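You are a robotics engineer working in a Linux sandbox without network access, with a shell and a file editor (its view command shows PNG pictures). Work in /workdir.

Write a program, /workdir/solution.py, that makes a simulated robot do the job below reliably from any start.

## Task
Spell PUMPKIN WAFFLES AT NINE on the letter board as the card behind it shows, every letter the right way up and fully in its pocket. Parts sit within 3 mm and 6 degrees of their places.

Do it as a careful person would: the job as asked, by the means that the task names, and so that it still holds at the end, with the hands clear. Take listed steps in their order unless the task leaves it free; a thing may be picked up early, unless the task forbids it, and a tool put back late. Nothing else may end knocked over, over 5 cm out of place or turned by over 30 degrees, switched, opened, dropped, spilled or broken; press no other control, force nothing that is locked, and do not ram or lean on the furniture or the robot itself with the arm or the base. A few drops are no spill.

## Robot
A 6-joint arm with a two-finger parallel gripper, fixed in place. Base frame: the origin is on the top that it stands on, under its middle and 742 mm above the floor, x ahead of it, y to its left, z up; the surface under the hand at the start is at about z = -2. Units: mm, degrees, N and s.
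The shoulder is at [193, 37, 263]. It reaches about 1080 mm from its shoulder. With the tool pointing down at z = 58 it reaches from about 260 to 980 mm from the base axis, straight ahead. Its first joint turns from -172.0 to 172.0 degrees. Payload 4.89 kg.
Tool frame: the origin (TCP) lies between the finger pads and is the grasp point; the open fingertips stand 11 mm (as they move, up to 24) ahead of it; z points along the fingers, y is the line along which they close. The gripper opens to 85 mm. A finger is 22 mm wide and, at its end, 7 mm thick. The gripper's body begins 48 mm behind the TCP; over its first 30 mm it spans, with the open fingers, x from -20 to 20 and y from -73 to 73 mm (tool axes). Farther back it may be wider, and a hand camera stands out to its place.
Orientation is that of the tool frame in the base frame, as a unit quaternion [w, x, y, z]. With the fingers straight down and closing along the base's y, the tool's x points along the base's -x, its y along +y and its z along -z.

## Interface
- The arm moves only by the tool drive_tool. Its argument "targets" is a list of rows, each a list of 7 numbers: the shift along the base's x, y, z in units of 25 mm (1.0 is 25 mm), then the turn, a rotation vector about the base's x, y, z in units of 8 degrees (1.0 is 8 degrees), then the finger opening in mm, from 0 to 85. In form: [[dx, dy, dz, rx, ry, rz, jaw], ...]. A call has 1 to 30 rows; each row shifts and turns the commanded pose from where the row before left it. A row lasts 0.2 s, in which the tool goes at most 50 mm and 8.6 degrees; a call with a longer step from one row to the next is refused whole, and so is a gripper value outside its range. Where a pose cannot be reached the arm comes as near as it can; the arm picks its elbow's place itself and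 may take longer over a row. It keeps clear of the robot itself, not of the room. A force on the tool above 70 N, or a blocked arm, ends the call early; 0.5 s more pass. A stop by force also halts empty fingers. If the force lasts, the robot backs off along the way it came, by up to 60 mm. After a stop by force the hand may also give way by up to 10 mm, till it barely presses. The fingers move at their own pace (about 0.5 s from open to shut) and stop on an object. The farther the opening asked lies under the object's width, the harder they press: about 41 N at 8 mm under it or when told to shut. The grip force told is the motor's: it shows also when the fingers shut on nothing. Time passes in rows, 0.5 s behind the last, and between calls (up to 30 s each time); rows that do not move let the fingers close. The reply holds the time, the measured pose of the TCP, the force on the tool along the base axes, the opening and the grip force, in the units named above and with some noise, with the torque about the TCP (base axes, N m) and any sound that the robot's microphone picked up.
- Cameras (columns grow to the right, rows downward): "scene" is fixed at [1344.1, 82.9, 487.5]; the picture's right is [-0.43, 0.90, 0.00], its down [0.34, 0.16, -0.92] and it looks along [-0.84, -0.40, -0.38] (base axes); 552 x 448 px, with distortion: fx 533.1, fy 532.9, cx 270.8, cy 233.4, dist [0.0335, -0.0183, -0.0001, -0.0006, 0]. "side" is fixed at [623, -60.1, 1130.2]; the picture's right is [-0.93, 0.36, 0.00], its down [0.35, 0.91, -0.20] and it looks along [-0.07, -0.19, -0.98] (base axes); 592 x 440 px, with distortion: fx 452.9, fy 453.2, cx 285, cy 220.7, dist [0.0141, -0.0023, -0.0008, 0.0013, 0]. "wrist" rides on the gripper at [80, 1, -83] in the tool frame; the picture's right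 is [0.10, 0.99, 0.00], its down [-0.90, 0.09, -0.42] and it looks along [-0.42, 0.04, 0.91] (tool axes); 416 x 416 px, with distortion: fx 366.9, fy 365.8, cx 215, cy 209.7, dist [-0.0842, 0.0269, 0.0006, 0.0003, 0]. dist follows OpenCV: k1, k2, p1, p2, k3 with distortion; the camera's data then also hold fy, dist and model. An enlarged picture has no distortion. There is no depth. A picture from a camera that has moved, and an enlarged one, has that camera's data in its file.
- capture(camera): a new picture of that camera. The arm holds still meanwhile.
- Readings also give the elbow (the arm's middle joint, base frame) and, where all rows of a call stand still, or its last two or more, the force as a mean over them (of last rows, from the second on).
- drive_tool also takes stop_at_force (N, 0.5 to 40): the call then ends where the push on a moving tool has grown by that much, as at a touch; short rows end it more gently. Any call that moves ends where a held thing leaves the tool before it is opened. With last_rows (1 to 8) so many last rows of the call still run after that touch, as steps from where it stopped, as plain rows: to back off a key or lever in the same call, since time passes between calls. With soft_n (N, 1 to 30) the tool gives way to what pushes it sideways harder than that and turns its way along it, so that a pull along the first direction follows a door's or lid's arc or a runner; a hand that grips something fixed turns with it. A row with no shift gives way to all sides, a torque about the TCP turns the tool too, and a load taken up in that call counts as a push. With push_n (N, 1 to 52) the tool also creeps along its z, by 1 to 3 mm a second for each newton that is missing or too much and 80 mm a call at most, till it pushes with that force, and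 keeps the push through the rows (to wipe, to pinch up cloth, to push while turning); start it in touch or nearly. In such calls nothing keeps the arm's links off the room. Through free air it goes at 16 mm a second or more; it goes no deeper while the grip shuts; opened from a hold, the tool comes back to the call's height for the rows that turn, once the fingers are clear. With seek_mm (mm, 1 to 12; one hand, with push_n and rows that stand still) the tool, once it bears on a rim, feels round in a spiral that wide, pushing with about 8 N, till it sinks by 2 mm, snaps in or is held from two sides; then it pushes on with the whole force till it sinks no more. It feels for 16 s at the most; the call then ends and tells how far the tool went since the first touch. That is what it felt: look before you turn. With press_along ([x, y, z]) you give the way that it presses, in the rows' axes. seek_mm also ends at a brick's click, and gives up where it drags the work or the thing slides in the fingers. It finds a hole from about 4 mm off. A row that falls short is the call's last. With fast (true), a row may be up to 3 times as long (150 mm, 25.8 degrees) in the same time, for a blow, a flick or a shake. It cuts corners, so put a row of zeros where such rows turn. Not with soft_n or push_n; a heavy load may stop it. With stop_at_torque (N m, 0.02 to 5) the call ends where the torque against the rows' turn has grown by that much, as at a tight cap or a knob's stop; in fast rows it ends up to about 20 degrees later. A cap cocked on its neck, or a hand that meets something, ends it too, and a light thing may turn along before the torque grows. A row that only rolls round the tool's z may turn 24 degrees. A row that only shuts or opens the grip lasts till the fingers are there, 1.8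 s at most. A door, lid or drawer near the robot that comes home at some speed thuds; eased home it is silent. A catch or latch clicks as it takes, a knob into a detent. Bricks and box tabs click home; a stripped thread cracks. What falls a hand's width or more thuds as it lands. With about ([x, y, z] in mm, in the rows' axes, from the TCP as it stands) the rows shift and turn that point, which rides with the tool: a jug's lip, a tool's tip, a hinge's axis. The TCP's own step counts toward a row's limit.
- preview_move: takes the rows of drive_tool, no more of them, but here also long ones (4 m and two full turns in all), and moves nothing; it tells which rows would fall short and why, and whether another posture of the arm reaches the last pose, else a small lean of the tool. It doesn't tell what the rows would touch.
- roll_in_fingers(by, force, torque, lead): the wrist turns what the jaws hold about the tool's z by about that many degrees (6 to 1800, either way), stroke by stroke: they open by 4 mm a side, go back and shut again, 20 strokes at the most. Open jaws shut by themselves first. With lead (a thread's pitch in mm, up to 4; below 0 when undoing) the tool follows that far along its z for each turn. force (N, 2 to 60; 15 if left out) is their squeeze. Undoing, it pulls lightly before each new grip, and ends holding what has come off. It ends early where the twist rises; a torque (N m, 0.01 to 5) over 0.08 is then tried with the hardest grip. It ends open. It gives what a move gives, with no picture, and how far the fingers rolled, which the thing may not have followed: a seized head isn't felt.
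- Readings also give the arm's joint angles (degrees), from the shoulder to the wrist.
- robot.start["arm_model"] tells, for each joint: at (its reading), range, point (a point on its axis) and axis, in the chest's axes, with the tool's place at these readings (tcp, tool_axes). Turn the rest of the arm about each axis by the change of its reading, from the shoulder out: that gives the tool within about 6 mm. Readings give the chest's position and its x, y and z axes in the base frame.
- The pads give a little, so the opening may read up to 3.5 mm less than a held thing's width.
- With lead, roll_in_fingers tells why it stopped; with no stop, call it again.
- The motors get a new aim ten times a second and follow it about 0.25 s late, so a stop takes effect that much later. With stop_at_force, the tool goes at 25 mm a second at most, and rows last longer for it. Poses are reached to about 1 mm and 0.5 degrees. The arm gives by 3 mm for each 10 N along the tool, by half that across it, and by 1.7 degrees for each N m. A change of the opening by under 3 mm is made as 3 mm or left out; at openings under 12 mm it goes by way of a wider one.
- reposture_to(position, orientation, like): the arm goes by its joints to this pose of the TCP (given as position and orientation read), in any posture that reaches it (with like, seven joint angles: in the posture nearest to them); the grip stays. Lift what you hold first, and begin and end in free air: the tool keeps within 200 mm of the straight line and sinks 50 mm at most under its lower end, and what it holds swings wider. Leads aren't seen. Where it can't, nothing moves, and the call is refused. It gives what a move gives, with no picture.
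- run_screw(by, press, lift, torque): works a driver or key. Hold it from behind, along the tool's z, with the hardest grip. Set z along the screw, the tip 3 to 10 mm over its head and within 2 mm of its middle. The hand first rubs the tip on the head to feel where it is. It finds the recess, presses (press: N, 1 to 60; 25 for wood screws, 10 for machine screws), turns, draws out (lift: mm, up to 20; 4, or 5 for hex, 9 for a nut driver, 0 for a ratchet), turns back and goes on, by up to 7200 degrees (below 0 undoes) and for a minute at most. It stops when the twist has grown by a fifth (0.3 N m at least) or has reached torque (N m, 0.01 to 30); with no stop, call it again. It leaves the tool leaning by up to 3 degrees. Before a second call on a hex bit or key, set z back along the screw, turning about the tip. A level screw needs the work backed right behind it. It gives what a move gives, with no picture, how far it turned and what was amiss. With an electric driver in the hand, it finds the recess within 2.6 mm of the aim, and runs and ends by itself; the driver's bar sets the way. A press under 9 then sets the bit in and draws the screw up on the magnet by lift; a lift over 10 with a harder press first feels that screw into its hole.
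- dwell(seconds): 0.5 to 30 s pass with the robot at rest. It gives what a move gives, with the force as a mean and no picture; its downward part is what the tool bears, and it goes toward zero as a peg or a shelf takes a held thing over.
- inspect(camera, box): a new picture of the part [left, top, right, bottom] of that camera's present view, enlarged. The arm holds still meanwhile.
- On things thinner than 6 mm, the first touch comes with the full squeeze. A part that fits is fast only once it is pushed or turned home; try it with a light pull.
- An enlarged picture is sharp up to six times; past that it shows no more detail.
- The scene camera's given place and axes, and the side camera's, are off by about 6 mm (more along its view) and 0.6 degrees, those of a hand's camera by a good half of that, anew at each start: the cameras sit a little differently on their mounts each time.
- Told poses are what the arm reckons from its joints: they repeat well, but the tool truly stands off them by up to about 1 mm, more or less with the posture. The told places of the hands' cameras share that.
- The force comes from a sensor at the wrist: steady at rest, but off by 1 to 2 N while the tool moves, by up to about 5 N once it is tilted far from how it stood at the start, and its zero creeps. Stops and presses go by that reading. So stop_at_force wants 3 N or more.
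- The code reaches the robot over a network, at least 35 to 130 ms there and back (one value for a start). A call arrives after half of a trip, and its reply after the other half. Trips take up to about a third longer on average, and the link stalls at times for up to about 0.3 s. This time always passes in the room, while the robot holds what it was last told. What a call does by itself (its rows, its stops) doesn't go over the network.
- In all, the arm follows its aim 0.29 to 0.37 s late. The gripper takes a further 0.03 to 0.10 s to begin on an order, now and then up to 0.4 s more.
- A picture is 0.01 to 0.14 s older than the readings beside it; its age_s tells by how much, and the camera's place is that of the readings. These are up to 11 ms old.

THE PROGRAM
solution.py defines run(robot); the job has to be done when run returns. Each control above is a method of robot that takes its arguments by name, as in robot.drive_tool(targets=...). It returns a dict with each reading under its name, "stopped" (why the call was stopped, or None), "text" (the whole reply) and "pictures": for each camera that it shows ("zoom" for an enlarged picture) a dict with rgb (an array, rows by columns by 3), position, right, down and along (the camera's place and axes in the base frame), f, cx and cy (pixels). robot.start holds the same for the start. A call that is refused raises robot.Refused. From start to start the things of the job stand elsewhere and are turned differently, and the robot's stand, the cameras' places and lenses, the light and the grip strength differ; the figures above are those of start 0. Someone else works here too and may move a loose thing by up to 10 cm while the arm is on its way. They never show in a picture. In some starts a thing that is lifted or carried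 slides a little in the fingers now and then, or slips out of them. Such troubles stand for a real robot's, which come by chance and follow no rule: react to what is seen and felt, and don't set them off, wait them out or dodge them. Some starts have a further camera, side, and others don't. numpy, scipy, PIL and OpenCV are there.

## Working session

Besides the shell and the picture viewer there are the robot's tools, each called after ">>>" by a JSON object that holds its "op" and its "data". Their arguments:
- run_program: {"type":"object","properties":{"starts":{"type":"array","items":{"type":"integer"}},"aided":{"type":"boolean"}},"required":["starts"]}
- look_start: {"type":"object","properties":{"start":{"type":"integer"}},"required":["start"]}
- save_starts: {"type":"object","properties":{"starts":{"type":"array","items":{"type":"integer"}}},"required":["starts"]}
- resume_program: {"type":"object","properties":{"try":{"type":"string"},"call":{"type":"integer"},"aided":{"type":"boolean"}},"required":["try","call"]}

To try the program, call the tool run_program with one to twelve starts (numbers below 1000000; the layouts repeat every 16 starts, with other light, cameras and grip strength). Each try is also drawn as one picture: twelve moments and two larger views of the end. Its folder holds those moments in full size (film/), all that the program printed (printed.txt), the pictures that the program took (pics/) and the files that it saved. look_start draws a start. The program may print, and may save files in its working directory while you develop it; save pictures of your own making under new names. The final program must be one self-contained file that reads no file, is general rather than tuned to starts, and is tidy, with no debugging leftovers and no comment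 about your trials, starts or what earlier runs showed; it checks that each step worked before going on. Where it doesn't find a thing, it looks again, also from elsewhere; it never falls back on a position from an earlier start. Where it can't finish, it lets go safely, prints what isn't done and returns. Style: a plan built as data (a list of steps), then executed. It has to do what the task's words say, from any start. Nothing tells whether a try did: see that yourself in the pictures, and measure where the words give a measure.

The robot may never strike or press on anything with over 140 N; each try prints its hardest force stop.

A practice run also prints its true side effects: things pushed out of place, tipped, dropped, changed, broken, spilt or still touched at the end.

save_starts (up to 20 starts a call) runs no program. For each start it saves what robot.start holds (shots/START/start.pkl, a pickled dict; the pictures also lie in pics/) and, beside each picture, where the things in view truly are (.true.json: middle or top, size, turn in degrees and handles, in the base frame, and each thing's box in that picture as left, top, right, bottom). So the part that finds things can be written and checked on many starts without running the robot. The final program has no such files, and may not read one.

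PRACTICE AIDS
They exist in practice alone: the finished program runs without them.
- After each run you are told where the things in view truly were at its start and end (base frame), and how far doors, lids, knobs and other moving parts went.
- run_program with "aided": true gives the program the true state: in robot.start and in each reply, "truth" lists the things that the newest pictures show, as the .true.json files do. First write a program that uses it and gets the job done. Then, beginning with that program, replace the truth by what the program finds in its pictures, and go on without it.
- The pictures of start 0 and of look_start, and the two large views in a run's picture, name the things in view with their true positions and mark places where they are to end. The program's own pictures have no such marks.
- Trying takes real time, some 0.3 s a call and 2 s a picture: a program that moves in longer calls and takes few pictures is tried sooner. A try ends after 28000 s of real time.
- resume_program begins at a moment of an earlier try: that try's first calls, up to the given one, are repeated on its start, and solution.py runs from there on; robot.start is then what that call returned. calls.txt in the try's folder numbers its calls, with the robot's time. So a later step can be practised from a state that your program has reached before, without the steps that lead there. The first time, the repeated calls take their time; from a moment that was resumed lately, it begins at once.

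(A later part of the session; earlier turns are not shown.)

```bash
cd /workdir && cat src/p4_job.py
```

```text
# ------------------------------------------------------------------ what is where

class Scene:
    """What is known about the table and the things on it."""

    def __init__(self):
        self.level = 0.0
        self.board = self.card = self.wall = None
        self.loose = []             # tiles that lie about
        self.filled = set()         # slots that hold their tile
        self.ground = []            # points known to be on the table
        self.whites = []            # the colour of tiles, as the hand camera saw it
        self.unfound = Counter()    # letters that a whole search did not turn up

    def board_solids(self):
        return [box(self.board, (*-BOARD, -30), (*BOARD, 0)),
                box(upright(self.board, self.level), (-BOARD[0], 0, 0), (*BOARD, 48))]

    def card_solids(self):
        return [] if self.card is None else [
            box(self.card, (-150, -90, -6), (150, 121, 0)),
            box(upright(self.card, self.level), (-120, -54, 0), (120, 90, 12))]

    def wall_solids(self):
        """The wall and its rail."""
        return [] if self.wall is None else [box(self.wall, (-3000, -8, -900), (3000, 500, 2000)),
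                                             box(self.wall, (-3000, -26, 200), (3000, 500, 300))]

    def furniture(self):
        return [*STAND, *self.card_solids(), *self.board_solids()]

    def tiles(self):
        return ([tile.solid for tile in self.loose]
                + [(self.board @ seat(slot), TILE) for slot in self.filled])

    def bounds(self, top):
        """The robot's stand, the card, the wall, and the table as if it were `top` higher."""
        return [*grown([*STAND, *self.card_solids(), *self.wall_solids()], 3),
                box(shift(z=self.level), (-3000, -3000, -300), (3000, 3000, top))]

    def obstacles(self):
        """What a travelling hand keeps away from, wherever the tiles may lie."""
        solids = self.bounds(2 * TILE[2])
        if self.board is not None:
            solids += [*self.board_solids(), box(self.board, (-132, -89, 0), (132, 89, 12))]
        return solids + [tile.solid for tile in self.loose if not self.lies_flat(tile)]

    def surroundings(self, point):
        """What a hand that works at a point must not touch."""
        tiles = [solid for solid in self.tiles() if norm(place(solid[0]) - point) < 200]
        sides = [(pose, half + (3, 3, 0)) for pose, half in self.board_solids()]
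        return [*self.bounds(0), *sides, *tiles]

    def lies_flat(self, tile):
        """Whether a tile lies on the table with its letter up."""
        return tile.pose[2, 2] > 0.995 and tile.pose[2, 3] < self.level + TILE[2] + 3

    def sits_in(self, slot, tile):
        error = offset(self.board @ seat(slot), tile.pose)
        return (tile.letter == slot.letter and tile.score > LEGIBLE
                and (np.abs(error) < (2.2, 2.2, 1.5 + 3 * tile.grain, 4.5, 4.5, 3)).all())

    def shows_seated(self, view, slot):
        """Whether a picture shows the slot's letter upright and fully in its pocket."""
        others = [(self.board @ seat(other), TILE) for other in self.filled - {slot}]
        tile = fit_tile(view, slot.letter, self.board @ seat(slot), (2,) * 6, (2, 1.2, 0.7, 0.7),
                        grown([*self.board_solids(), *others], 1))
        return self.sits_in(slot, tile)

    def lacking(self, letters):
        """Which tiles for the open slots with these letters have yet to be found."""
        wanted = Counter(slot.letter for slot in LETTERED
                         if slot.letter in letters and slot not in self.filled)
        return wanted - Counter(tile.letter for tile in self.loose) - self.unfound

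    def note(self, view, hiding=()):
        """Bring the tiles that lie flat up to date with a picture."""
        plane = shift(z=self.level + 2 * TILE[2])
        solids = [*self.furniture(), *self.wall_solids(), *hiding]
        found = []
        for pixels in ink_blots(view, view.eye[2] - plane[2, 3]):
            spot = view.onto(pixels.mean(0), plane)
            fresh = all(norm(spot[0] - place(tile.pose)) > 22 for tile in found)
            if fresh and view.shows(spot, solids)[0]:
                found += filter(None, [read_blot(view, pixels, plane, LEVEL)])
        for tile in list(self.loose):
            twin = next((new for new in found if norm(place(new.pose) - place(tile.pose)) < 25),
                        None)
            if twin:
                found.remove(twin)
                if twin.grain < 1.2 * tile.grain or norm(place(twin.pose) - place(tile.pose)) > 6:
                    vars(tile).update(vars(twin))
            elif (self.lies_flat(tile) and view.grain(place(tile.pose)) < 1.2
                  and view.shows(apply(tile.pose, FACE), solids).all()
                  and fit_tile(view, tile.letter, tile.pose, LEVEL).score < 0.7):
                self.loose.remove(tile)
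        self.loose += found
        self.ground += [place(tile.pose)[:2] for tile in found]
        self.whites += [np.percentile(sample(view.rgb, view.project(apply(tile.pose, FACE))), 65, 0)
                        for tile in found]

    def patches(self, view):
        """Label what in a picture is as pale as a tile, but is none of the known things."""
        pixels = grid(*(np.arange(0, size, 2) for size in view.size[::-1]))[:, ::-1]
        on_board = view.onto(pixels, self.board)
        within = (np.abs(apply(inv(self.board), on_board)[:, :2]) < BOARD).all(1)
        points = np.where(within[:, None], on_board, view.onto(pixels, shift(z=self.level)))
        known = grown([*STAND, *self.card_solids(), *self.wall_solids(), *self.tiles()], 3)
        white = np.percentile(self.whites or [(200, 200, 200)], 15, 0)
        labels = 2 * pale(view, np.median(view.grain(points)), white)[::2, ::2] - 1
        labels *= (view.shows(points, known) & (view.grain(points) < 1.8)).reshape(labels.shape)
        return Patches(view, points.reshape(*labels.shape, 3), labels)

    def suspects(self, view):
        """Where a picture may show a tile that lies askew, even on top of seated ones."""
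        spots = list(pale_spots(self.patches(view)))
        for slot in self.filled:
            pose = self.board @ seat(slot)
            if (view.shows(apply(pose, FACE), self.card_solids()).all()
                    and fit_tile(view, slot.letter, pose, LEVEL).score < 0.75):
                spots.append(place(pose @ shift(z=2 * TILE[2])))
        return self.near_ground(spots, 130)

    def near_ground(self, points, margin):
        """Those points that lie within a margin of the known part of the table."""
        hull = cv2.convexHull(np.float32(self.ground))
        near = [cv2.pointPolygonTest(hull, tuple(point[:2]), True) > -margin for point in points]
        return np.reshape(points, (-1, 3))[np.array(near, bool)]

    def table_cells(self):
        """Points at the height of a tile's face, all over the table within the arm's reach."""
        middle = apply(inv(self.wall), [place(self.board)])[0, 0]
        cells = apply(self.wall, grid(middle + np.arange(-780, 781, 30), np.arange(-840, -40, 30),
                                      [2 * TILE[2]]))
        free = norm(cells - SHOULDER, axis=1) < 1160
        for height, solid in product((0, 25, 65), self.furniture()):
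            free &= distance(solid, cells + (0, 0, height)) > 4
        return cells[free]

    def board_cells(self):
        return apply(self.board, grid(np.arange(-135, 136, 30), np.arange(-90, 91, 30),
                                      [2 * TILE[2]]))

    def free_spots(self, near):
        """Places on the table with room for a tile and the hand, the best first."""
        cells = self.near_ground(self.table_cells(), 0)
        solids = grown([*self.furniture(), *self.wall_solids()], 40) + self.tiles()
        room = np.min([distance(solid, cells) for solid in solids], 0)
        awkward = np.maximum(np.abs(norm((cells - SHOULDER)[:, :2], axis=1) - 560) - 190, 0)
        cost = np.maximum(65 - room, 0) * 10 + awkward * 4 + norm(cells - near, axis=1) / 4
        return cells[np.argsort(cost)[:16], :2]

    def marks(self):
        """Edges that tell the board's place: the rims of empty pockets, and the seated letters."""
        letters = [moved(seat(slot), thinned(FONT[slot.letter].edges, 14)) for slot in self.filled]
        return joined(rims([slot for slot in SLOTS if slot not in self.filled]), *letters)

    def fit_board(self, view, guess, edges, spreads, reaches, hiding=()):
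        under_letters = [(guess @ seat(slot) @ shift(z=-2.1), TILE) for slot in self.filled]
        return fit(view, view.grey, guess, lambda _: edges, spreads, reaches,
                   grown([*under_letters, *hiding], 2))

    def spot_board(self, view, guess, spread, hiding=()):
        """Find the board in a picture, up to `spread` mm beside a guess and at about its height."""
        near = np.linspace(-spread, spread, 11)
        spots = grid(near, near, np.linspace(-30, 30, 9)) + (*place(guess)[:2], heading(guess))
        results = []
        for level in guess[2, 3] - BOARD_HEIGHT + np.array([0, -11, 11, -22, 22]):
            pose, _ = locate(view, board_pattern(self.filled), level, spots, hiding)
            pose = self.fit_board(view, pose, FRAME_EDGE, (20, 20, 0.1, 0.02, 0.02, 5), (18, 9),
                                  hiding).pose
            results.append(self.fit_board(view, pose, joined(FRAME_EDGE, self.marks()), FREE,
                                          (5, 3, 1.5, 1), hiding))
            if results[-1].support > 0.85:
                break
        return max(results, key=lambda result: result.support)

    def track_board(self, view, hiding=()):
        """Correct the board's pose by a close picture; tell whether it is still in its place."""
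        result = self.fit_board(view, self.board, self.marks(), (3, 3, 0.005, 0.001, 0.001, 0.1),
                                (3, 1.5, 1), hiding)
        steady = result.support > 0.4 and norm(offset(self.board, result.pose)) < 3
        if steady:
            self.board = result.pose
        return steady


# ------------------------------------------------------------------ ways to hold a tile

PAD = 11.0          # half the width of a finger
HOVER = 65.0        # how far over its seat a tile is measured in the fingers
INSERTION_TRIES = [[(0, 0), (0, 0)],    # offsets from the pocket's middle, a list to each look
                   [(0, 0), (1, 0), (-1, 0), (0, 1), (0, -1)],
                   [(0, 0), (1, 1), (-1, -1), (1, -1), (-1, 1), (2, 0), (-2, 0)]]
CUBE_TURNS = frame(axes=Rotation.create_group("O").as_matrix().round())

# Rows of: the side from which the tile is pinched, the hand's tilt about the line that it closes
# along, its twist against the tile, its shift along the tile, the extra opening of the fingers,
# and how far they reach down the tile.
PINCHES = grid((0, 90, 180, 270), (-56, -48, -40, -30, -20, -10, 0, 10, 20, 30, 40, 48, 56),
               (-14, -7, 0, 7, 14), (-8, -4, 0, 4, 8), (9, 16), (7, 9.5, 16))
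Grasp = namedtuple("Grasp", "pose held width jaw up cost")


def resting(pose):
    """A tile's frame, turned so that z comes out of its uppermost face."""
    frames = pose @ CUBE_TURNS
    return frames[frames[:, 2, 2].argmax()]


def half_sizes(frames, tile_pose):
    return np.abs((inv(frames) @ tile_pose)[..., :3, :3]) @ TILE


def way_out(poses, up=(0, 0, 1)):
    """The poses that lead from a grasp up past the neighbours and back to where it is viewed."""
    lifted = frame(np.multiply(up, 22)) @ poses
    return [lifted, lifted @ shift(z=-42)]


def room_for(poses, up, width, jaw, solids, others):
    """The least gap as the hand comes in open, shuts on a tile and leaves again."""
    lifted, back = way_out(poses, up)
    opened = [clearance(stage, hand_balls(jaw), solids)
              for stage in (poses, (poses + lifted) / 2, lifted, back)]
    return np.min([*opened, clearance(poses, hand_balls(width), others)], 0)


def layings(held):
    """The ways to lay a held tile flat by tilting the hand about the line that it closes along.

    Gives the tool's poses over a point of the table, and their worth: how far the lettered face
    then points up, or -9 if the hand would meet the table.
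    """
    axes = held[:, None] @ CUBE_TURNS
    axes = np.take_along_axis(axes, np.argsort(-axes[..., 1, 1])[:, :4, None, None], 1)
    tools = shift(z=half_sizes(axes, held[:, None])[..., 2]) @ inv(axes)
    balls = hand_balls(2 * TILE[1])
    lowest = (apply(tools, balls[:, :3])[..., 2] - balls[:, 3]).min(-1)
    clear = (tools[..., 2, 2] < -0.53) & (lowest > 1)
    return tools, np.where(clear, (tools @ held[:, None])[..., 2, 2], -9)


def fits_pocket(scene, slot, held, slack=0):
    """Whether the hand can lower a tile, held in each of these ways, into its pocket."""
    seated = scene.board @ seat(slot)
    tools = inv(held)
    tips = tools[:, 2, 3] + tools[:, 2, 2] * fingertip(2 * TILE[1]) - PAD * np.abs(tools[:, 2, 0])
    able = (np.abs(tools[:, 1, 1]) > 0.996) & (tools[:, 2, 2] < -0.91) & (tips > slack / 3 - 4)
    for aside, lift in product({-slack, slack}, (4, HOVER)):
        able[able] &= clearance(seated @ shift(aside, 0, lift) @ tools[able], hand_balls(48),
                                scene.bounds(0)) > 0
    return able


def best_grasp(scene, arm, tile, slot, failed):
    """The plainest way to pinch a tile: one that leads straight into its pocket, if any."""
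    side, tilt, twist, slide, gap, overlap = PINCHES.T
    rest = resting(tile.pose)
    half = half_sizes(rest @ turn(z=side), tile.pose)
    width, lean = 2 * half[:, 1].round(), np.sin(np.radians(tilt))
    depth = np.minimum(overlap, 2 * half[:, 2] - PAD * np.abs(lean) - 4)
    pinch = (shift(slide - PAD * lean, 0, half[:, 2] - depth) @ DOWN @ turn(y=tilt)
             @ shift(z=-fingertip(width)))
    poses = rest @ turn(z=side + twist) @ pinch
    held = inv(rest @ turn(z=side) @ pinch) @ tile.pose
    plain = (np.abs(tilt) <= 20) & (twist == 0) & (overlap < 10)
    plain[plain] = fits_pocket(scene, slot, held[plain], slack=6)
    cost = (10 * ~plain + 30 * (1 - layings(held)[1].max(1)) + 3 * (tilt != 0) + np.abs(tilt) / 12
            + (tilt < 0) + 6 * (twist != 0) + np.abs(twist) / 3 + np.abs(slide) / 4
            + 1.5 * (gap < 16) + 2 * (overlap < 9) + 2 * (overlap < 10) + arm.effort(poses) / 30)
    for pose in failed:
        cost += 8 * (np.abs(poses - pose) < (0.2, 0.2, 0.2, 9)).all((1, 2))
    solids = scene.surroundings(place(tile.pose))
    others = [solid for solid in solids if solid[0] is not tile.pose]
    order = np.argsort(cost)
    order = order[(cost[order] < 120) & skeleton(poses[order])[0]]
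    best = Grasp(None, None, 0, 0, rest[:3, 2], np.inf)
    for start in range(0, len(order), 60):
        batch = order[start:start + 60]
        if cost[batch[0]] >= best.cost:
            break
        for size, extra in set(zip(width[batch], gap[batch])):
            part = batch[(width[batch] == size) & (gap[batch] == extra)]
< truncated lines 285-525 >
... == 2 and not signs:
                break
        if len(views) < 3:
            return None
        pose, fill = fit_block([scene.patches(view) for view in views], point, scene.level)
        if fill < 0.55:
            return None
        tile = read_block(views, pose, letter)
        homes = [slot for slot in LETTERED if scene.sits_in(slot, tile)]
        if homes:
            scene.filled.update(homes)
            return None
        scene.loose.append(tile)
        return tile

    def search(self, letters, centre):
        """Look outward from a point, and ever closer, until the tiles with these letters show."""
        scene = self.scene
        for grain, margin in ((1.45, np.inf), (1.0, 200)):
            cells = np.vstack([scene.table_cells(), scene.board_cells()])
            views, examined = self.sweep(scene.near_ground(cells, margin), centre, grain), []
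            while scene.lacking(letters):
                view = next(views, None)
                if view is None:
                    break
                scene.note(view)
                if grain > 1 and len(scene.lacking(letters)) != 1:
                    continue
                for spot in sorted(scene.suspects(view), key=lambda spot: norm(spot - centre)):
                    if scene.lacking(letters) and all(norm(spot - old) > 25 for old in examined):
                        examined.append(spot)
                        self.examine(spot, min(scene.lacking(letters)))
        scene.unfound += scene.lacking(letters)

    def find_tiles(self):
        self.search("".join(TEXT), place(self.scene.board))

    # -------------------------------------------------------------- handling tiles

    def review(self, tile):
        """Measure a tile again from close by. If it is not as it was, give what is there now."""
        scene, view = self.scene, self.arm.look()
        if scene.lies_flat(tile):
            tile.grain = np.inf
            scene.note(view)
            if tile.grain == np.inf:
                scene.loose = [other for other in scene.loose if other is not tile]
                if scene.lacking(tile.letter):
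                    return self.examine(place(tile.pose), tile.letter)
                return None
        if tile.letter in REVERSIBLE:
            tile.pose = right_way_up(self.arm.enlarge(place(tile.pose)), tile)
        return tile

    def approach(self, slot):
        """Bring the hand over a tile for the slot, and give that tile and the way to grasp it."""
        scene, arm = self.scene, self.arm
        centre, viewed = place(arm.pose), None
        for _ in range(10):
            self.search(slot.letter, centre)
            if slot in scene.filled:
                return None, None
            options = [(tile, best_grasp(scene, arm, tile, slot, self.failed))
                       for tile in scene.loose if tile.letter == slot.letter]
            if not options:
                raise Setback("its tile is not found")
            tile, grasp = min(options, key=lambda option: option[1].cost - (option[0] is viewed)
                              - 200 * (not scene.lies_flat(option[0])))
            centre = place(tile.pose)
            if tile is not viewed and (grasp.pose is None or not scene.lies_flat(tile)):
                scene.loose.remove(tile)
                viewed = self.examine(centre, tile.letter)
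                continue
            if grasp.pose is None:
                raise Setback("its tile can't be reached")
            back, arm.jaw = way_out(grasp.pose, grasp.up)[1], grasp.jaw
            if tile is viewed and norm(offset(back, arm.pose).reshape(2, 3), axis=1).max() < 16:
                return tile, grasp
            self.failed.append(grasp.pose)
            self.travel(back)
            self.failed.pop()
            viewed = self.review(tile)
        raise Setback("its tile is not where it was seen")

    def take(self, tile, grasp):
        """Pinch a tile and lift it."""
        arm = self.arm
        lifted, back = way_out(grasp.pose, grasp.up)
        self.follow([back, lifted], 14)
        if self.follow([grasp.pose], 5, stop_at_force=7):
            arm.grip(grasp.width - 14)
            if -4 < arm.width - grasp.width < 8:
                squared = arm.width < grasp.width + 1.2
                pose = grasp.pose @ grasp.held if squared else tile.pose
                self.scene.loose.remove(tile)
                self.held = replace(tile, pose=inv(arm.pose) @ pose)
                self.leave([lifted, back], 12)
                return
            arm.grip(grasp.jaw)
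        self.failed.append(grasp.pose)
        self.leave([lifted, back], 14)
        raise Setback("the fingers did not get hold of its tile")

    def measure_held(self, view):
        """Measure how the tile sits in the fingers, where it may have slid and turned."""
        held, tool = self.held, self.arm.pose
        if (view.eye - place(tool @ held.pose)) @ (tool @ held.pose)[:3, 2] < 20:
            return False
        spreads = np.r_[5, 5, 5, 0.1 + 3 * np.abs(held.pose[1, :3])]
        seen = fit_tile(view, held.letter, tool @ held.pose, spreads, (2, 1.2, 0.7, 0.7))
        if seen.score < 0.9 or seen.support < 0.9:
            x, z, angle = grid(np.arange(-14, 14.1, 2), np.arange(-6, 12.1, 2),
                               np.arange(-48, 49, 8)).T
            guesses = (tool @ shift(x, 0, z) @ frame(place(held.pose)) @ turn(y=angle)
                       @ frame(axes=held.pose[:3, :3]))
            image = blur(view.grey, 0.9 / view.grain(place(tool)))
            scores = likeness(sample(image, view.project(apply(guesses, FACE))),
                              FONT[held.letter].soft)
            fits = [fit_tile(view, held.letter, guesses[i], spreads, (3, 2, 1.2, 0.7, 0.7))
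                    for i in np.argsort(-scores)[:5]]
            seen = max([seen, *fits], key=lambda tile: tile.score + tile.support)
        if seen.score < 0.8:
            return False
        ray = place(inv(tool) @ seen.pose) - place(self.arm.camera)
        held.pose = frame(ray / ray[2] * np.median(self.depth_errors)) @ inv(tool) @ seen.pose
        held.support = seen.support
        return True

    def let_go(self, gap):
        self.held = None
        self.arm.grip(self.arm.width + gap)

    def laying(self, spots):
        """A spot, and the tool's pose that lays the held tile there with its letter most upward."""
        scene, arm, held = self.scene, self.arm, self.held
        slot = max(LETTERED, key=lambda one: (one.letter == held.letter, one not in scene.filled))

        def trouble(pose):
            laid = replace(held, pose=pose @ held.pose)
            return best_grasp(scene, arm, laid, slot, []).cost + arm.effort(pose[None])[0] / 3

        (tools,), (worth,) = layings(held.pose[None])
        for tool, spot in product(tools[np.argsort(0.1 * tools[:, 2, 2] - worth)], spots):
            middle = np.r_[spot, scene.level + TILE[2]]
            if all(distance(solid, middle) > 30 for solid in scene.tiles()):
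                poses = shift(*spot, scene.level) @ turn(z=np.arange(0, 360, 30)) @ tool
                solids = scene.surroundings(middle)
                poses = poses[room_for(shift(z=4) @ poses, (0, 0, 1), arm.width, arm.width + 14,
                                       solids, solids) > 2]
                if len(poses):
                    return spot, min(poses, key=trouble)
        raise Setback("there is no free spot for the tile")

    def lower(self, goal):
        """Lower the held tile until it touches, at about this pose of the tool, and let go."""
        self.follow([shift(z=-8) @ goal], 3, stop_at_force=4)
        self.scene.loose.append(replace(self.held, pose=goal @ self.held.pose, grain=np.inf))
        self.let_go(14)
        self.leave(way_out(self.arm.aim), 14)

    def set_down(self):
        """Lay the held tile, if any, on a free spot, after a look at that spot."""
        scene, arm, viewed = self.scene, self.arm, []
        for _ in range(6):
            if not self.held:
                return
            spot, goal = self.laying([*viewed, *scene.free_spots(place(arm.pose))])
            lifted, back = way_out(goal)
            if viewed and arm.effort(back[None])[0] < 1.5:
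                self.follow([back, lifted], 12)
                self.lower(goal)
                return
            self.travel(back)
            view = arm.look()
            self.measure_held(view)
            scene.note(view, grown(self.load(), 3))
            viewed = [spot]
        raise Setback("there is no free spot for the tile")

    def over(self, slot, height, aside=(0, 0)):
        """The tool's pose that holds the tile so high over its seat."""
        return self.scene.board @ seat(slot) @ shift(*aside, height) @ inv(self.held.pose)

    def ready_for(self, slot):
        """Whether the fingers hold the slot's letter in a way that fits its pocket."""
        return (self.held.letter == slot.letter and self.arm.width < 2 * TILE[1] + 1.2
                and fits_pocket(self.scene, slot, self.held.pose[None])[0])

    def sink(self, slot, offsets, feel):
        """Lower the tile at one offset after another until it enters the pocket; tell if it did.

        It ends just over the pocket's floor or, if it is to feel for it, in light touch with it.
        """
        over = partial(self.over, slot)
        self.follow([over(HOVER - 25), over(26)], 14)
        for aside in offsets:
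            if not self.follow([over(POCKET_DEPTH + 3, aside)], 4, stop_at_force=6):
                break
            touched = not self.follow([over(-6 if feel else 0.4, aside)], 2, stop_at_force=6)
            height = offset(self.scene.board @ seat(slot), self.arm.pose @ self.held.pose)[2]
            if height > POCKET_DEPTH + 2 or (feel and not touched):
                break
            if height < POCKET_DEPTH / 2:
                if feel:
                    self.depth_errors.append(np.median(self.depth_errors) + height)
                return True
            self.follow([over(POCKET_DEPTH + 4, aside)], 4)
        self.leave([self.arm.aim @ shift(z=-12), over(HOVER)], 12)
        return False

    def insert(self, slot):
        """Put the held tile into its pocket and let go; tell whether that could be done."""
        scene, arm = self.scene, self.arm
        for offsets in INSERTION_TRIES:
            if not self.ready_for(slot):
                return False
            self.travel(self.over(slot, HOVER))
            view, expected = arm.look(), place(self.held.pose)
            if not (self.measure_held(view) and self.ready_for(slot)):
                return False
            doubtful = self.held.support < 0.85 or norm(place(self.held.pose) - expected) > 3
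            if not scene.track_board(view, self.load()):
                self.refind_board()
            elif self.sink(slot, offsets, doubtful or len(self.depth_errors) < 4):
                back = self.over(slot, HOVER)
                self.let_go(9)
                self.leave([arm.aim @ shift(z=-15), back], 14)
                return True
        return False

    def confirm(self, slot, view):
        """Book a slot as filled or open, by a picture and, if that leaves doubt, by a second."""
        scene = self.scene
        scene.filled.add(slot)
        if not scene.shows_seated(view, slot):
            view = self.look_at(place(scene.board @ seat(slot)), 220)
            if not scene.shows_seated(view, slot):
                scene.filled.remove(slot)

    def fill(self, slot):
        """Put a tile with the slot's letter into its pocket."""
        for _ in range(6):
            if slot in self.scene.filled:
                return
            if not self.held:
                tile, grasp = self.approach(slot)
                if tile is None:
                    return
                self.take(tile, grasp)
            if self.insert(slot):
                self.confirm(slot, self.arm.look())
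            else:
                self.set_down()
        if slot not in self.scene.filled:
            raise Setback("the tile would not go into its pocket")

    def check_board(self):
        """See that every tile that was put in still sits in its pocket."""
        scene = self.scene
        self.set_down()
        for side, columns in ((-1, range(4)), (1, range(4, 7))):
            view = self.look_at(apply(scene.board, [(60 * side, 0, 0)])[0], 290, [25])
            if not scene.track_board(view):
                self.refind_board()
            for slot in [slot for slot in scene.filled if slot.column in columns]:
                self.confirm(slot, view)
        scene.unfound.clear()

    def withdraw(self):
        """Take the hand up and away; a tile that it still holds is lowered where it is."""
        if self.held:
            height = place(self.arm.pose @ self.held.pose)[2] - TILE[2] - self.scene.level
            self.lower(shift(z=-height) @ self.arm.pose)
        over = shift(z=250) @ self.hub @ turn(z=np.arange(0, 360, 30))
        if not self.head_for(over[np.argsort(self.arm.effort(over))]):
            raise Setback("there is no clear way")


# ------------------------------------------------------------------ the plan

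Step = namedtuple("Step", "name action arguments")
PREPARATION = [
    Step("find the board", Job.find_board, ()),
    Step("find the card", Job.find_card, ()),
    Step("find the wall", Job.find_wall, ()),
    Step("calibrate the hand camera", Job.calibrate_camera, ()),
    Step("measure the card", Job.find_card, ()),
    Step("measure the wall", Job.find_wall, ()),
    Step("find the tiles", Job.find_tiles, ()),
]
SPELLING = [Step(f"put {slot.letter} in row {slot.row + 1}, pocket {slot.column + 1}",
                 Job.fill, (slot,)) for slot in LETTERED]
CHECK = Step("check the board", Job.check_board, ())
FINISH = [Step("empty the hand", Job.set_down, ()), Step("clear the hand", Job.withdraw, ())]
ROUNDS, TRIES = 3, 3


def carry_out(job, step):
    """Do a step, trying again after a setback; tell whether it worked."""
    for _ in range(TRIES):
        try:
            step.action(job, *step.arguments)
            return True
        except (Setback, job.robot.Refused, ValueError) as setback:
            print(f"Setback in '{step.name}': {setback}")
    return False


def run(robot):
    job = Job(robot)
    undone = [*SPELLING, CHECK]
    if all(carry_out(job, step) for step in PREPARATION):
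        for _ in range(ROUNDS):
            for step in undone[:-1]:
                carry_out(job, step)
            checked = carry_out(job, CHECK)
            undone = [step for step in SPELLING if step.arguments[0] not in job.scene.filled]
            if checked and not undone:
                break
            undone.append(CHECK)
    undone += [step for step in FINISH if not carry_out(job, step)]
    print("Not done: " + "; ".join(step.name for step in undone) if undone else "Done.")
```

```bash
cd /workdir && sed -n 284,530p src/p4_job.py
```

```text
            part = batch[(width[batch] == size) & (gap[batch] == extra)]
            room = room_for(poses[part], best.up, size, size + extra, solids, others)
            total = np.where(room > 0.5, cost[part] + np.maximum(3.5 - room, 0), np.inf)
            if total.min() < best.cost:
                i = part[total.argmin()]
                best = Grasp(poses[i], held[i], size, size + extra, best.up, total.min())
    return best


# ------------------------------------------------------------------ the job

class Job:
    def __init__(self, robot):
        self.robot, self.arm, self.scene = robot, Arm(robot), Scene()
        self.hub = self.arm.pose    # a place in the open, by way of which the hand may go
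        self.held = None            # the tile in the fingers, with its pose in the tool frame
        self.failed = []            # grasps that came to nothing
        self.depth_errors = [0.5]   # how much too high the camera saw held tiles, as touch told

    # -------------------------------------------------------------- moving and looking

    def load(self):
        return [(self.arm.pose @ self.held.pose, TILE)] if self.held else []

    def balls(self):
        balls = hand_balls(max(self.arm.jaw, self.arm.width))
        if self.held:
            centres = apply(self.held.pose, grid((-8, 8), (-12, 0, 12), [0]))
            balls = np.vstack([balls, np.c_[centres, np.full(6, 11)]])
        return balls

    def drive(self, poses, **options):
        """Move, and notice if the held tile has gone."""
        arm = self.arm
        arrived = arm.drive(poses, **options)
        if self.held and arm.width < arm.jaw + 5:
            letter, self.held = self.held.letter, None
            rise = line(arm.aim, shift(z=20) @ arm.aim @ shift(z=-30), 12)
            if clearance(rise[-1:], self.balls(), self.scene.obstacles())[0] > 5:
                arm.drive(rise)
            raise Setback(f"the {letter} slipped out of the fingers")
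        return arrived

    def follow(self, corners, step, **options):
        """Go in straight lines from corner to corner."""
        legs = zip([self.arm.aim, *corners], corners)
        return self.drive(np.concatenate([line(a, b, step) for a, b in legs]), **options)

    def leave(self, corners, step):
        """Go away from the work by way of these corners, going on after a passing stop."""
        if not any(self.follow(corners, step) for _ in range(2)):
            raise Setback(f"the arm was stopped: {self.arm.stopped}")

    def head_for(self, goals):
        """Go toward the first of these poses that a clear way leads to; tell if there was one."""
        balls, solids = self.balls(), self.scene.obstacles()
        for goal in goals[:8]:
            way = route(self.arm.aim, goal, self.hub, balls, solids)
            if way is not None:
                if not self.drive(way):
                    raise Setback(f"the arm was stopped: {self.arm.stopped}")
                return True
        return False

    def travel(self, goal):
        if not self.head_for([goal]):
            raise Setback("there is no clear way")
        if norm(offset(goal, self.arm.pose)) > 6:
            raise Setback("the arm fell short")

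    def viewpoints(self, target, reach, pitches, rolls=(0,)):
        """Clear tool poses from which the camera looks at a point from that far away."""
        yaw, pitch, roll = grid(np.arange(0, 360, 30), pitches, rolls).T
        sight = apply(self.arm.camera, [(0, -0.08 * reach, reach)])[0]
        poses = frame(target) @ turn(z=yaw) @ DOWN @ turn(roll, pitch) @ shift(*-sight)
        return poses[clearance(poses, hand_balls(85), self.scene.obstacles()) > 25]

    def look_from(self, poses):
        """Take a picture from the first of these poses that the arm can get to."""
        if not self.held:
            self.arm.jaw = 85.0
        if not self.head_for(poses):
            raise Setback("there is no place to look from")
        return self.arm.look()

    def look_at(self, target, reach, pitches=(0, 25)):
        poses = self.viewpoints(target, reach, pitches)
        return self.look_from(poses[np.argsort(self.arm.effort(poses))])

    # -------------------------------------------------------------- getting to know the table

    def overviews(self):
        """Pictures that may show the board: from the fixed cameras, then from all round."""
        for name in ("scene", "side"):
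            if name in self.robot.start["pictures"]:
                yield View(self.robot.capture(camera=name)["pictures"][name])
        high = posture(self.arm.pose[None])
        for spin in (-135, -45, 45, 135):
            high[0, 2:] = 400, 0, 0, spin
            yield self.look_from(posed(high))
        yield View(self.robot.capture(camera="scene")["pictures"]["scene"])

    def find_board(self):
        scene = self.scene
        spots = grid(np.arange(100, 900, 25), np.arange(-800, 800, 25), np.arange(0, 360, 15))
        spots = spots[np.abs(norm(spots[:, :2] - SHOULDER[:2], axis=1) - 570) < 300]
        for overview in self.overviews():
            guess, score = locate(overview, board_pattern(), scene.level, spots)
            if score > 0.7:
                view = self.look_at(place(guess), 400, [0])
                best = max((scene.spot_board(view, guess @ turn(z=angle), 70)
                            for angle in (0, 180)), key=lambda result: result.support)
                if best.support > 0.7:
                    scene.board, scene.level = best.pose, best.pose[2, 3] - BOARD_HEIGHT
                    self.hub = frame(place(best.pose)) @ DOWN
                    return
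        raise Setback("the board is not to be seen")

    def look_across(self, facing, angle, height):
        """Look out from over the board, at an angle to the y axis of a frame."""
        over = shift(*place(self.scene.board)[:2], self.scene.level + height)
        return self.look_from([over @ turn(z=heading(facing) + angle + 90 + slack) @ shift(x=-30)
                               @ DOWN @ turn(y=-25) for slack in (0, 12, -12, 24, -24)])

    def find_card(self):
        scene = self.scene
        angle, side, back = grid(heading(scene.board) + np.arange(-72, 73, 6),
                                 np.arange(-180, 181, 12), np.arange(200, 420, 10)).T
        poses = frame(place(scene.board)) @ turn(z=angle) @ shift(side, back)
        spots = np.c_[place(poses)[:, :2], angle]
        for angle, height in ((0, 310), (35, 310), (-35, 310), (65, 350), (-65, 350), (0, 380)):
            view = self.look_across(scene.board, angle, height)
            pose, score = locate(view, card_pattern(), scene.level, spots)
            if score > 0.62 and view.shows(place(pose)[None])[0]:
                scene.card = pose
                return
        raise Setback("the card is not to be seen behind the board")

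    def find_wall(self):
        """Find the wall behind the card; if it doesn't show, keep in front of the card's back."""
        scene, views = self.scene, []
        for angles in ((-35, 35), (-55, 55)):
            views += [self.look_across(scene.card, angle, 310) for angle in angles]
            wall, score = locate_wall(views, scene.level, scene.card, scene.furniture())
            if score > 0.04:
                scene.wall = wall
                return
        scene.wall = upright(scene.card, scene.level) @ shift(y=100)

    def calibrate_camera(self):
        """Measure the camera's mount and the table's height on views of the board."""
        scene, arm, sightings = self.scene, self.arm, []
        side = np.sign(posture(arm.pose[None])[0, 5]) or 1
        for spin, pitch, roll, reach in ((150, 25, 0, 330), (105, 0, 22, 280), (60, -15, 0, 330),
                                         (15, 30, 0, 240), (-30, 5, -22, 330), (-75, -12, 0, 260),
                                         (-120, 30, 15, 330), (-160, 0, -18, 240)):
            poses = self.viewpoints(place(scene.board), reach, [pitch], [roll])
            if len(poses):
                view = self.look_from(poses[np.argsort(abs(posture(poses)[:, 5] - side * spin))])
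                result = scene.spot_board(view, scene.board, 30)
                if result.support > 0.6:
                    result = scene.fit_board(view, result.pose, scene.marks(), FREE, (1.5, 1))
                    sightings.append((view, result.traces))
        if len(sightings) < 5:
            raise Setback("too few pictures show the board")
        board, mount, error = calibrate(sightings, scene.board, arm.mount)
        if error > 0.6:
            raise Setback("the pictures of the board don't agree")
        scene.board, scene.level, arm.mount = board, board[2, 3] - BOARD_HEIGHT, mount
        scene.ground += list(apply(board, np.c_[rectangle(BOARD), np.zeros(4)])[:, :2])

    def refind_board(self):
        """Find the board again after it has been moved."""
        scene = self.scene
        for reach in (420, 480, 380):
            view = self.look_at(place(scene.board), reach)
            result = scene.spot_board(view, scene.board, 130, self.load())
            if result.support > 0.6:
                pose = upright(result.pose, scene.board[2, 3])
                scene.board = pose @ inv(upright(scene.board, scene.board[2, 3])) @ scene.board
                scene.board = scene.fit_board(view, scene.board, joined(FRAME_EDGE, scene.marks()),
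                                              LEVEL, (3, 1.5), self.load()).pose
                return
        raise Setback("the board is not to be seen")

    # -------------------------------------------------------------- finding tiles

    def covered(self, pose, cells, grain):
        """Which cells the camera shows well, with the tool at a pose."""
        view, camera = self.arm.view, pose @ self.arm.camera
        rays = cells - place(camera)
        good = (view.inside(view.project(cells, camera), 22 / grain)
                & (norm(rays, axis=1) < grain * view.focal[0]) & (unit(rays)[:, 2] < -0.62))
        solids = grown(finger_boxes(pose, 85), 5) + grown(self.scene.furniture(), 3)
        good[good] = ~hidden(solids, place(camera), cells[good])
        return good

    def sweep(self, cells, centre, grain):
        """Pictures that cover the cells with that grain, outward from a point."""
        reach = 0.74 * grain * self.arm.view.focal[0]
        while len(cells):
            index = (norm(cells - centre, axis=1)
                     + 0.3 * norm(cells - place(self.arm.pose), axis=1)).argmin()
            near = cells[norm(cells - cells[index], axis=1) < 190 * grain]
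            poses = np.concatenate([self.viewpoints(target, reach, (-15, 0, 25, 45))
                                    for target in (cells[index], near.mean(0))])
            shown = np.array([self.covered(pose, cells, grain) for pose in poses], bool)
            shown = shown.reshape(len(poses), len(cells))
            worth = shown.sum(1) * shown[:, index] / (1 + self.arm.effort(poses) / 60)
            self.arm.jaw = 85.0
            done = norm(cells - cells[index], axis=1) < 45
            if self.head_for(poses[np.argsort(-worth)[:np.count_nonzero(worth)]]):
                done = self.covered(self.arm.pose, cells, grain)
                done[index] = True
                yield self.arm.look()
            cells = cells[~done]

    def circle(self, point):
        """Close pictures of a point, each from another side."""
        poses = self.viewpoints(point, 240, (-12, 0, 25, 45, 60), (-20, 0, 20))
        eyes = place(poses @ self.arm.camera)
        free = [not hidden(self.scene.furniture(), eye, point[None])[0] for eye in eyes]
        poses, bearings = poses[free], unit(eyes - point)[free]
        novelty = np.ones(len(poses))
        for _ in range(min(len(poses), 4)):
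            merit = novelty - self.arm.effort(poses) / 100 - np.abs(bearings[:, 2] - 0.8)
            view = self.look_from(poses[np.argsort(-merit)])
            novelty = np.minimum(novelty, norm(bearings - unit(view.eye - point), axis=1))
            yield view

    def examine(self, point, letter):
        """Look at a point from all round, and note the tile there, however it lies."""
        scene, views, signs = self.scene, [], 0
        for view in self.circle(point):
            views.append(view)
            known = list(scene.loose)
            scene.note(view)
            for tile in scene.loose:
                if tile not in known and norm(place(tile.pose) - point) < 30:
                    return tile
            signs += any(norm(spot - point) < 50 for spot in scene.suspects(view))
            if len(views) == 2 and not signs:
                break
        if len(views) < 3:
            return None
        pose, fill = fit_block([scene.patches(view) for view in views], point, scene.level)
        if fill < 0.55:
```

```bash
cd /workdir && sed -n 1,135p runs/023_start364/trace.txt | cut -c1-230
```

```text
[1] == STEP find the board cpu 1
[2] locate [ 542.58 -267.28   50.5 ] -83.6 score 0.93
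[4] locate [ 557.19 -249.13   50.5 ] -82.0 score 0.87
[4] spot_board support 1.00 err 0.17
[4] locate [ 578.78 -242.57   50.5 ] 98.2 score 0.79
[4] locate [ 574.18 -243.32   39.5 ] 97.7 score 0.79
[4] locate [ 583.29 -244.23   61.5 ] 97.6 score 0.78
[4] locate [ 563.92 -242.09   28.5 ] 102.7 score 0.80
[4] locate [ 585.98 -242.31   72.5 ] 98.4 score 0.75
[4] spot_board support 0.23 err 0.45
[4] == STEP find the card cpu 5
[6] locate [783.67 -67.42  81.73] -48.8 score 0.93
[6] == STEP find the wall cpu 8
[10] locate_wall card at [-102.     1.5] score 0.140
[10] == STEP calibrate the hand camera cpu 10
[12] locate [ 554.2  -252.23   41.93] -82.8 score 0.90
[12] spot_board support 1.00 err 0.21
[14] locate [ 551.6  -253.38   41.93] -83.0 score 0.91
[14] spot_board support 0.91 err 0.23
[16] locate [ 547.86 -252.71   41.93] -82.5 score 0.93
[16] spot_board support 0.97 err 0.21
[18] locate [ 545.3  -246.44   41.93] -83.9 score 0.74
[18] spot_board support 0.95 err 0.25
[20] locate [ 548.88 -246.96   41.93] -82.5 score 0.94
[20] spot_board support 0.99 err 0.19
[22] locate [ 550.37 -248.72   41.93] -82.0 score 0.83
[22] spot_board support 0.98 err 0.30
[24] locate [ 553.71 -247.14   41.93] -82.7 score 0.95
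[24] spot_board support 0.98 err 0.20
[26] locate [ 556.33 -251.17   41.93] -80.8 score 0.83
[26] spot_board support 0.96 err 0.33
[26] calibrate n 8 level -6.15 tilt [12.2  -0.2   0.02] mount [ 1.46  4.71 -0.76  0.14  0.13 -0.12] err 0.24
[26] == STEP measure the card cpu 14
[28] locate [785.84 -63.54  84.15] -48.6 score 0.94
[28] == STEP measure the wall cpu 16
[32] locate_wall card at [-98.   1.] score 0.140
[32] == STEP find the tiles cpu 18
[34] note ALMPUW
[36] note AEELMOPSUW
[38] note AEEILMOPRSUW
[40] note AAEEFIIKLMOPPRSTUW
[42] note AAEEFFIIKLMNNNOPPRSTUW
[42] == STEP put P in row 1, pocket 1 cpu 20
[42] best_grasp P at [ 385.84 -326.5     2.85] -131 cost 2.3 jaw 56.0 tilt 0
[42] best_grasp P at [497.88 110.52   2.85] -66 cost 2.5 jaw 56.0 tilt 0
[44] note AAEEFFIIKLMNNNOPPRSTUW
[44] best_grasp P at [ 386.26 -325.5     2.85] -131 cost 2.1 jaw 56.0 tilt 0
[44] best_grasp P at [497.88 110.52   2.85] -66 cost 2.5 jaw 56.0 tilt 0
[48] take None
[50] measure_held True slid [ 0.86  0.12 -2.65  0.08  0.74 -0.08] at [-1.09  0.34 24.39] score 0.98 sup 1.00
[50] track support 0.95 n 108 moved [-0.83 -0.21  0.   -0.02]
[52]    lowered [-0.3  -0.27  9.78]
[53]    reply: stopped in row 8: touch {} F [0.7, 0.0, 0.8] w 40.0 t 106.2
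[53]    lowered [0.   0.37 0.54]
[55] insert True
[56] shows_seated True P 1.00 [-0.12  0.63  0.38 -0.    0.06  0.03]
[56] == STEP put U in row 1, pocket 2 cpu 21
[56] best_grasp U at [ 776.46 -225.2     2.85] -58 cost 2.2 jaw 56.0 tilt 0
[58] note AAEEFFIIKLMNNNOPRSTUW
[58] best_grasp U at [ 776.26 -225.05    2.85] -59 cost 2.1 jaw 56.0 tilt 0
[62] take None
[64] measure_held True slid [ 0.46  0.3  -0.35  0.07  0.22 -0.07] at [-0.08  0.21 22.3 ] score 0.98 sup 0.99
[64] track support 0.81 n 140 moved [ 0.51 -0.02  0.    0.02]
[66]    lowered [-0.18  0.18  9.69]
[67]    reply: stopped in row 8: touch {} F [0.7, -0.2, 0.2] w 40.0 t 127.8
[67]    lowered [-0.17  0.03  0.42]
[69] insert True
[70] shows_seated True U 1.00 [-0.63 -0.3   0.04  0.14 -0.06 -0.05]
[70] == STEP put M in row 1, pocket 3 cpu 22
[70] best_grasp M at [ 719.11 -418.66    2.85] 166 cost 2.3 jaw 56.0 tilt 0
[72] note AAEEFFIIKLMNNNOPRSTW
[72] best_grasp M at [ 719.52 -418.39    2.85] 166 cost 2.1 jaw 56.0 tilt 0
[76] take None
[78] measure_held True slid [-0.58 -0.31 -0.62 -0.05 -0.13 -0.09] at [-0.9   0.39 22.67] score 0.97 sup 0.94
[78] track support 0.96 n 327 moved [-0.39 -0.19  0.    0.  ]
[80]    lowered [-0.55  0.13  9.64]
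[81]    reply: stopped in row 5: touch {} F [-0.3, 0.0, -1.0] w 40.0 t 151.6
[81]    lowered [-0.55  0.08  5.15]
[83]    lowered [ 0.6  -0.08 10.8 ]
[84]    reply: stopped in row 6: touch {} F [0.1, 0.6, -1.0] w 40.0 t 155.4
[84]    lowered [-0.69  0.3   5.1 ]
[88] measure_held True slid [-0.05  0.35  0.01 -0.02  0.14 -0.02] at [-0.95  0.04 22.66] score 0.97 sup 0.92
[88] track support 0.98 n 327 moved [-0.06  0.11  0.    0.01]
[90]    lowered [ 0.02 -0.04  9.94]
[91]    reply: stopped in row 5: touch {} F [0.4, 0.6, 0.1] w 40.0 t 164.6
[91]    lowered [-0.57  0.59  5.82]
[93]    lowered [ 0.84  0.94 10.24]
[94]    reply: stopped in row 5: touch {} F [0.5, -0.3, 0.2] w 40.0 t 168.2
[94]    lowered [1.17 0.41 6.56]
[96]    lowered [-1.08  0.05 10.13]
[97]    reply: stopped in row 9: touch {} F [0.4, -0.3, -0.3] w 40.0 t 172.7
[97]    lowered [-1.02  0.14 -0.33]
[99] insert True
[100] shows_seated True M 1.00 [-0.32  0.08 -0.27 -0.34 -0.63  0.04]
[100] == STEP put P in row 1, pocket 4 cpu 22
[100] best_grasp P at [497.88 110.52   2.85] -66 cost 2.3 jaw 56.0 tilt 0
[102] note AAEEFFIIKLNNNOPRSTW
[102] best_grasp P at [496.59 112.1    2.85] -66 cost 2.1 jaw 56.0 tilt 0
[106] take None
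[108] measure_held True slid [-0.38 -0.17 -0.24 -0.01 -0.39 -0.  ] at [-0.25  0.25 21.99] score 0.97 sup 0.90
[108] track support 0.97 n 328 moved [ 0.34 -0.02  0.    0.  ]
[110]    lowered [ 0.18  0.33 10.34]
[111]    reply: stopped in row 5: touch {} F [0.5, 1.5, -1.2] w 40.0 t 194.9
[111]    lowered [-0.4  -0.11  5.72]
[113]    lowered [ 0.6  -0.43 10.65]
[114]    lowered [-0.66  0.06  1.04]
[116] insert True
[117] shows_seated True P 1.00 [-0.21 -0.04 -0.13 -0.24 -0.83 -0.13]
[117] == STEP put K in row 1, pocket 5 cpu 23
[117] best_grasp K at [444.   175.29   2.85] -146 cost 2.5 jaw 56.0 tilt 0
[119] note AAEEFFIIKLNNNORSTW
[119] best_grasp K at [443.67 175.79   2.85] -147 cost 2.1 jaw 56.0 tilt 0
[123] take None
[125] measure_held True slid [-0.07 -0.96 -0.26 -0.01  0.21 -0.01] at [ 0.01  0.52 22.51] score 0.97 sup 0.88
[125] track support 0.97 n 308 moved [ 0.09 -0.32  0.    0.03]
[127]    lowered [ 0.04 -0.05  9.86]
[128]    reply: stopped in row 5: touch {} F [0.4, 0.7, -1.5] w 40.0 t 222.4
[128]    lowered [-0.36  0.36  5.26]
[130]    lowered [-0.57 -0.21 10.6 ]
[131]    reply: stopped in row 5: touch {} F [0.8, 0.3, -0.7] w 40.0 t 226.1
[131]    lowered [-0.59  0.21  5.39]
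[135] measure_held True slid [-0.08 -0.01  0.05 -0.    0.23  0.03] at [-0.07  0.53 22.46] score 0.97 sup 0.90
[135] track support 0.97 n 305 moved [-0.18  0.27  0.   -0.02]
[137]    lowered [ 0.08  0.02 10.43]
[138]    reply: stopped in row 5: touch {} F [0.5, 0.5, -0.8] w 40.0 t 235.5
[138]    lowered [-0.59  0.11  5.2 ]
[140]    lowered [ 0.86 -0.12 10.77]
[141]    reply: stopped in row 5: touch {} F [1.0, 0.1, 0.7] w 40.0 t 239.2
[141]    lowered [0.82 0.34 6.68]
[143]    lowered [-1.31  0.05  9.71]
[144]    lowered [-1.42 -0.19  0.46]
[146] insert True
[147] shows_seated True K 1.00 [-0.79  0.19 -0.37 -0.19 -0.77 -0.07]
[147] == STEP put I in row 1, pocket 6 cpu 24
[147] best_grasp I at [ 306.18 -116.08    2.85] 119 cost 8.4 jaw 56.0 tilt 10
```

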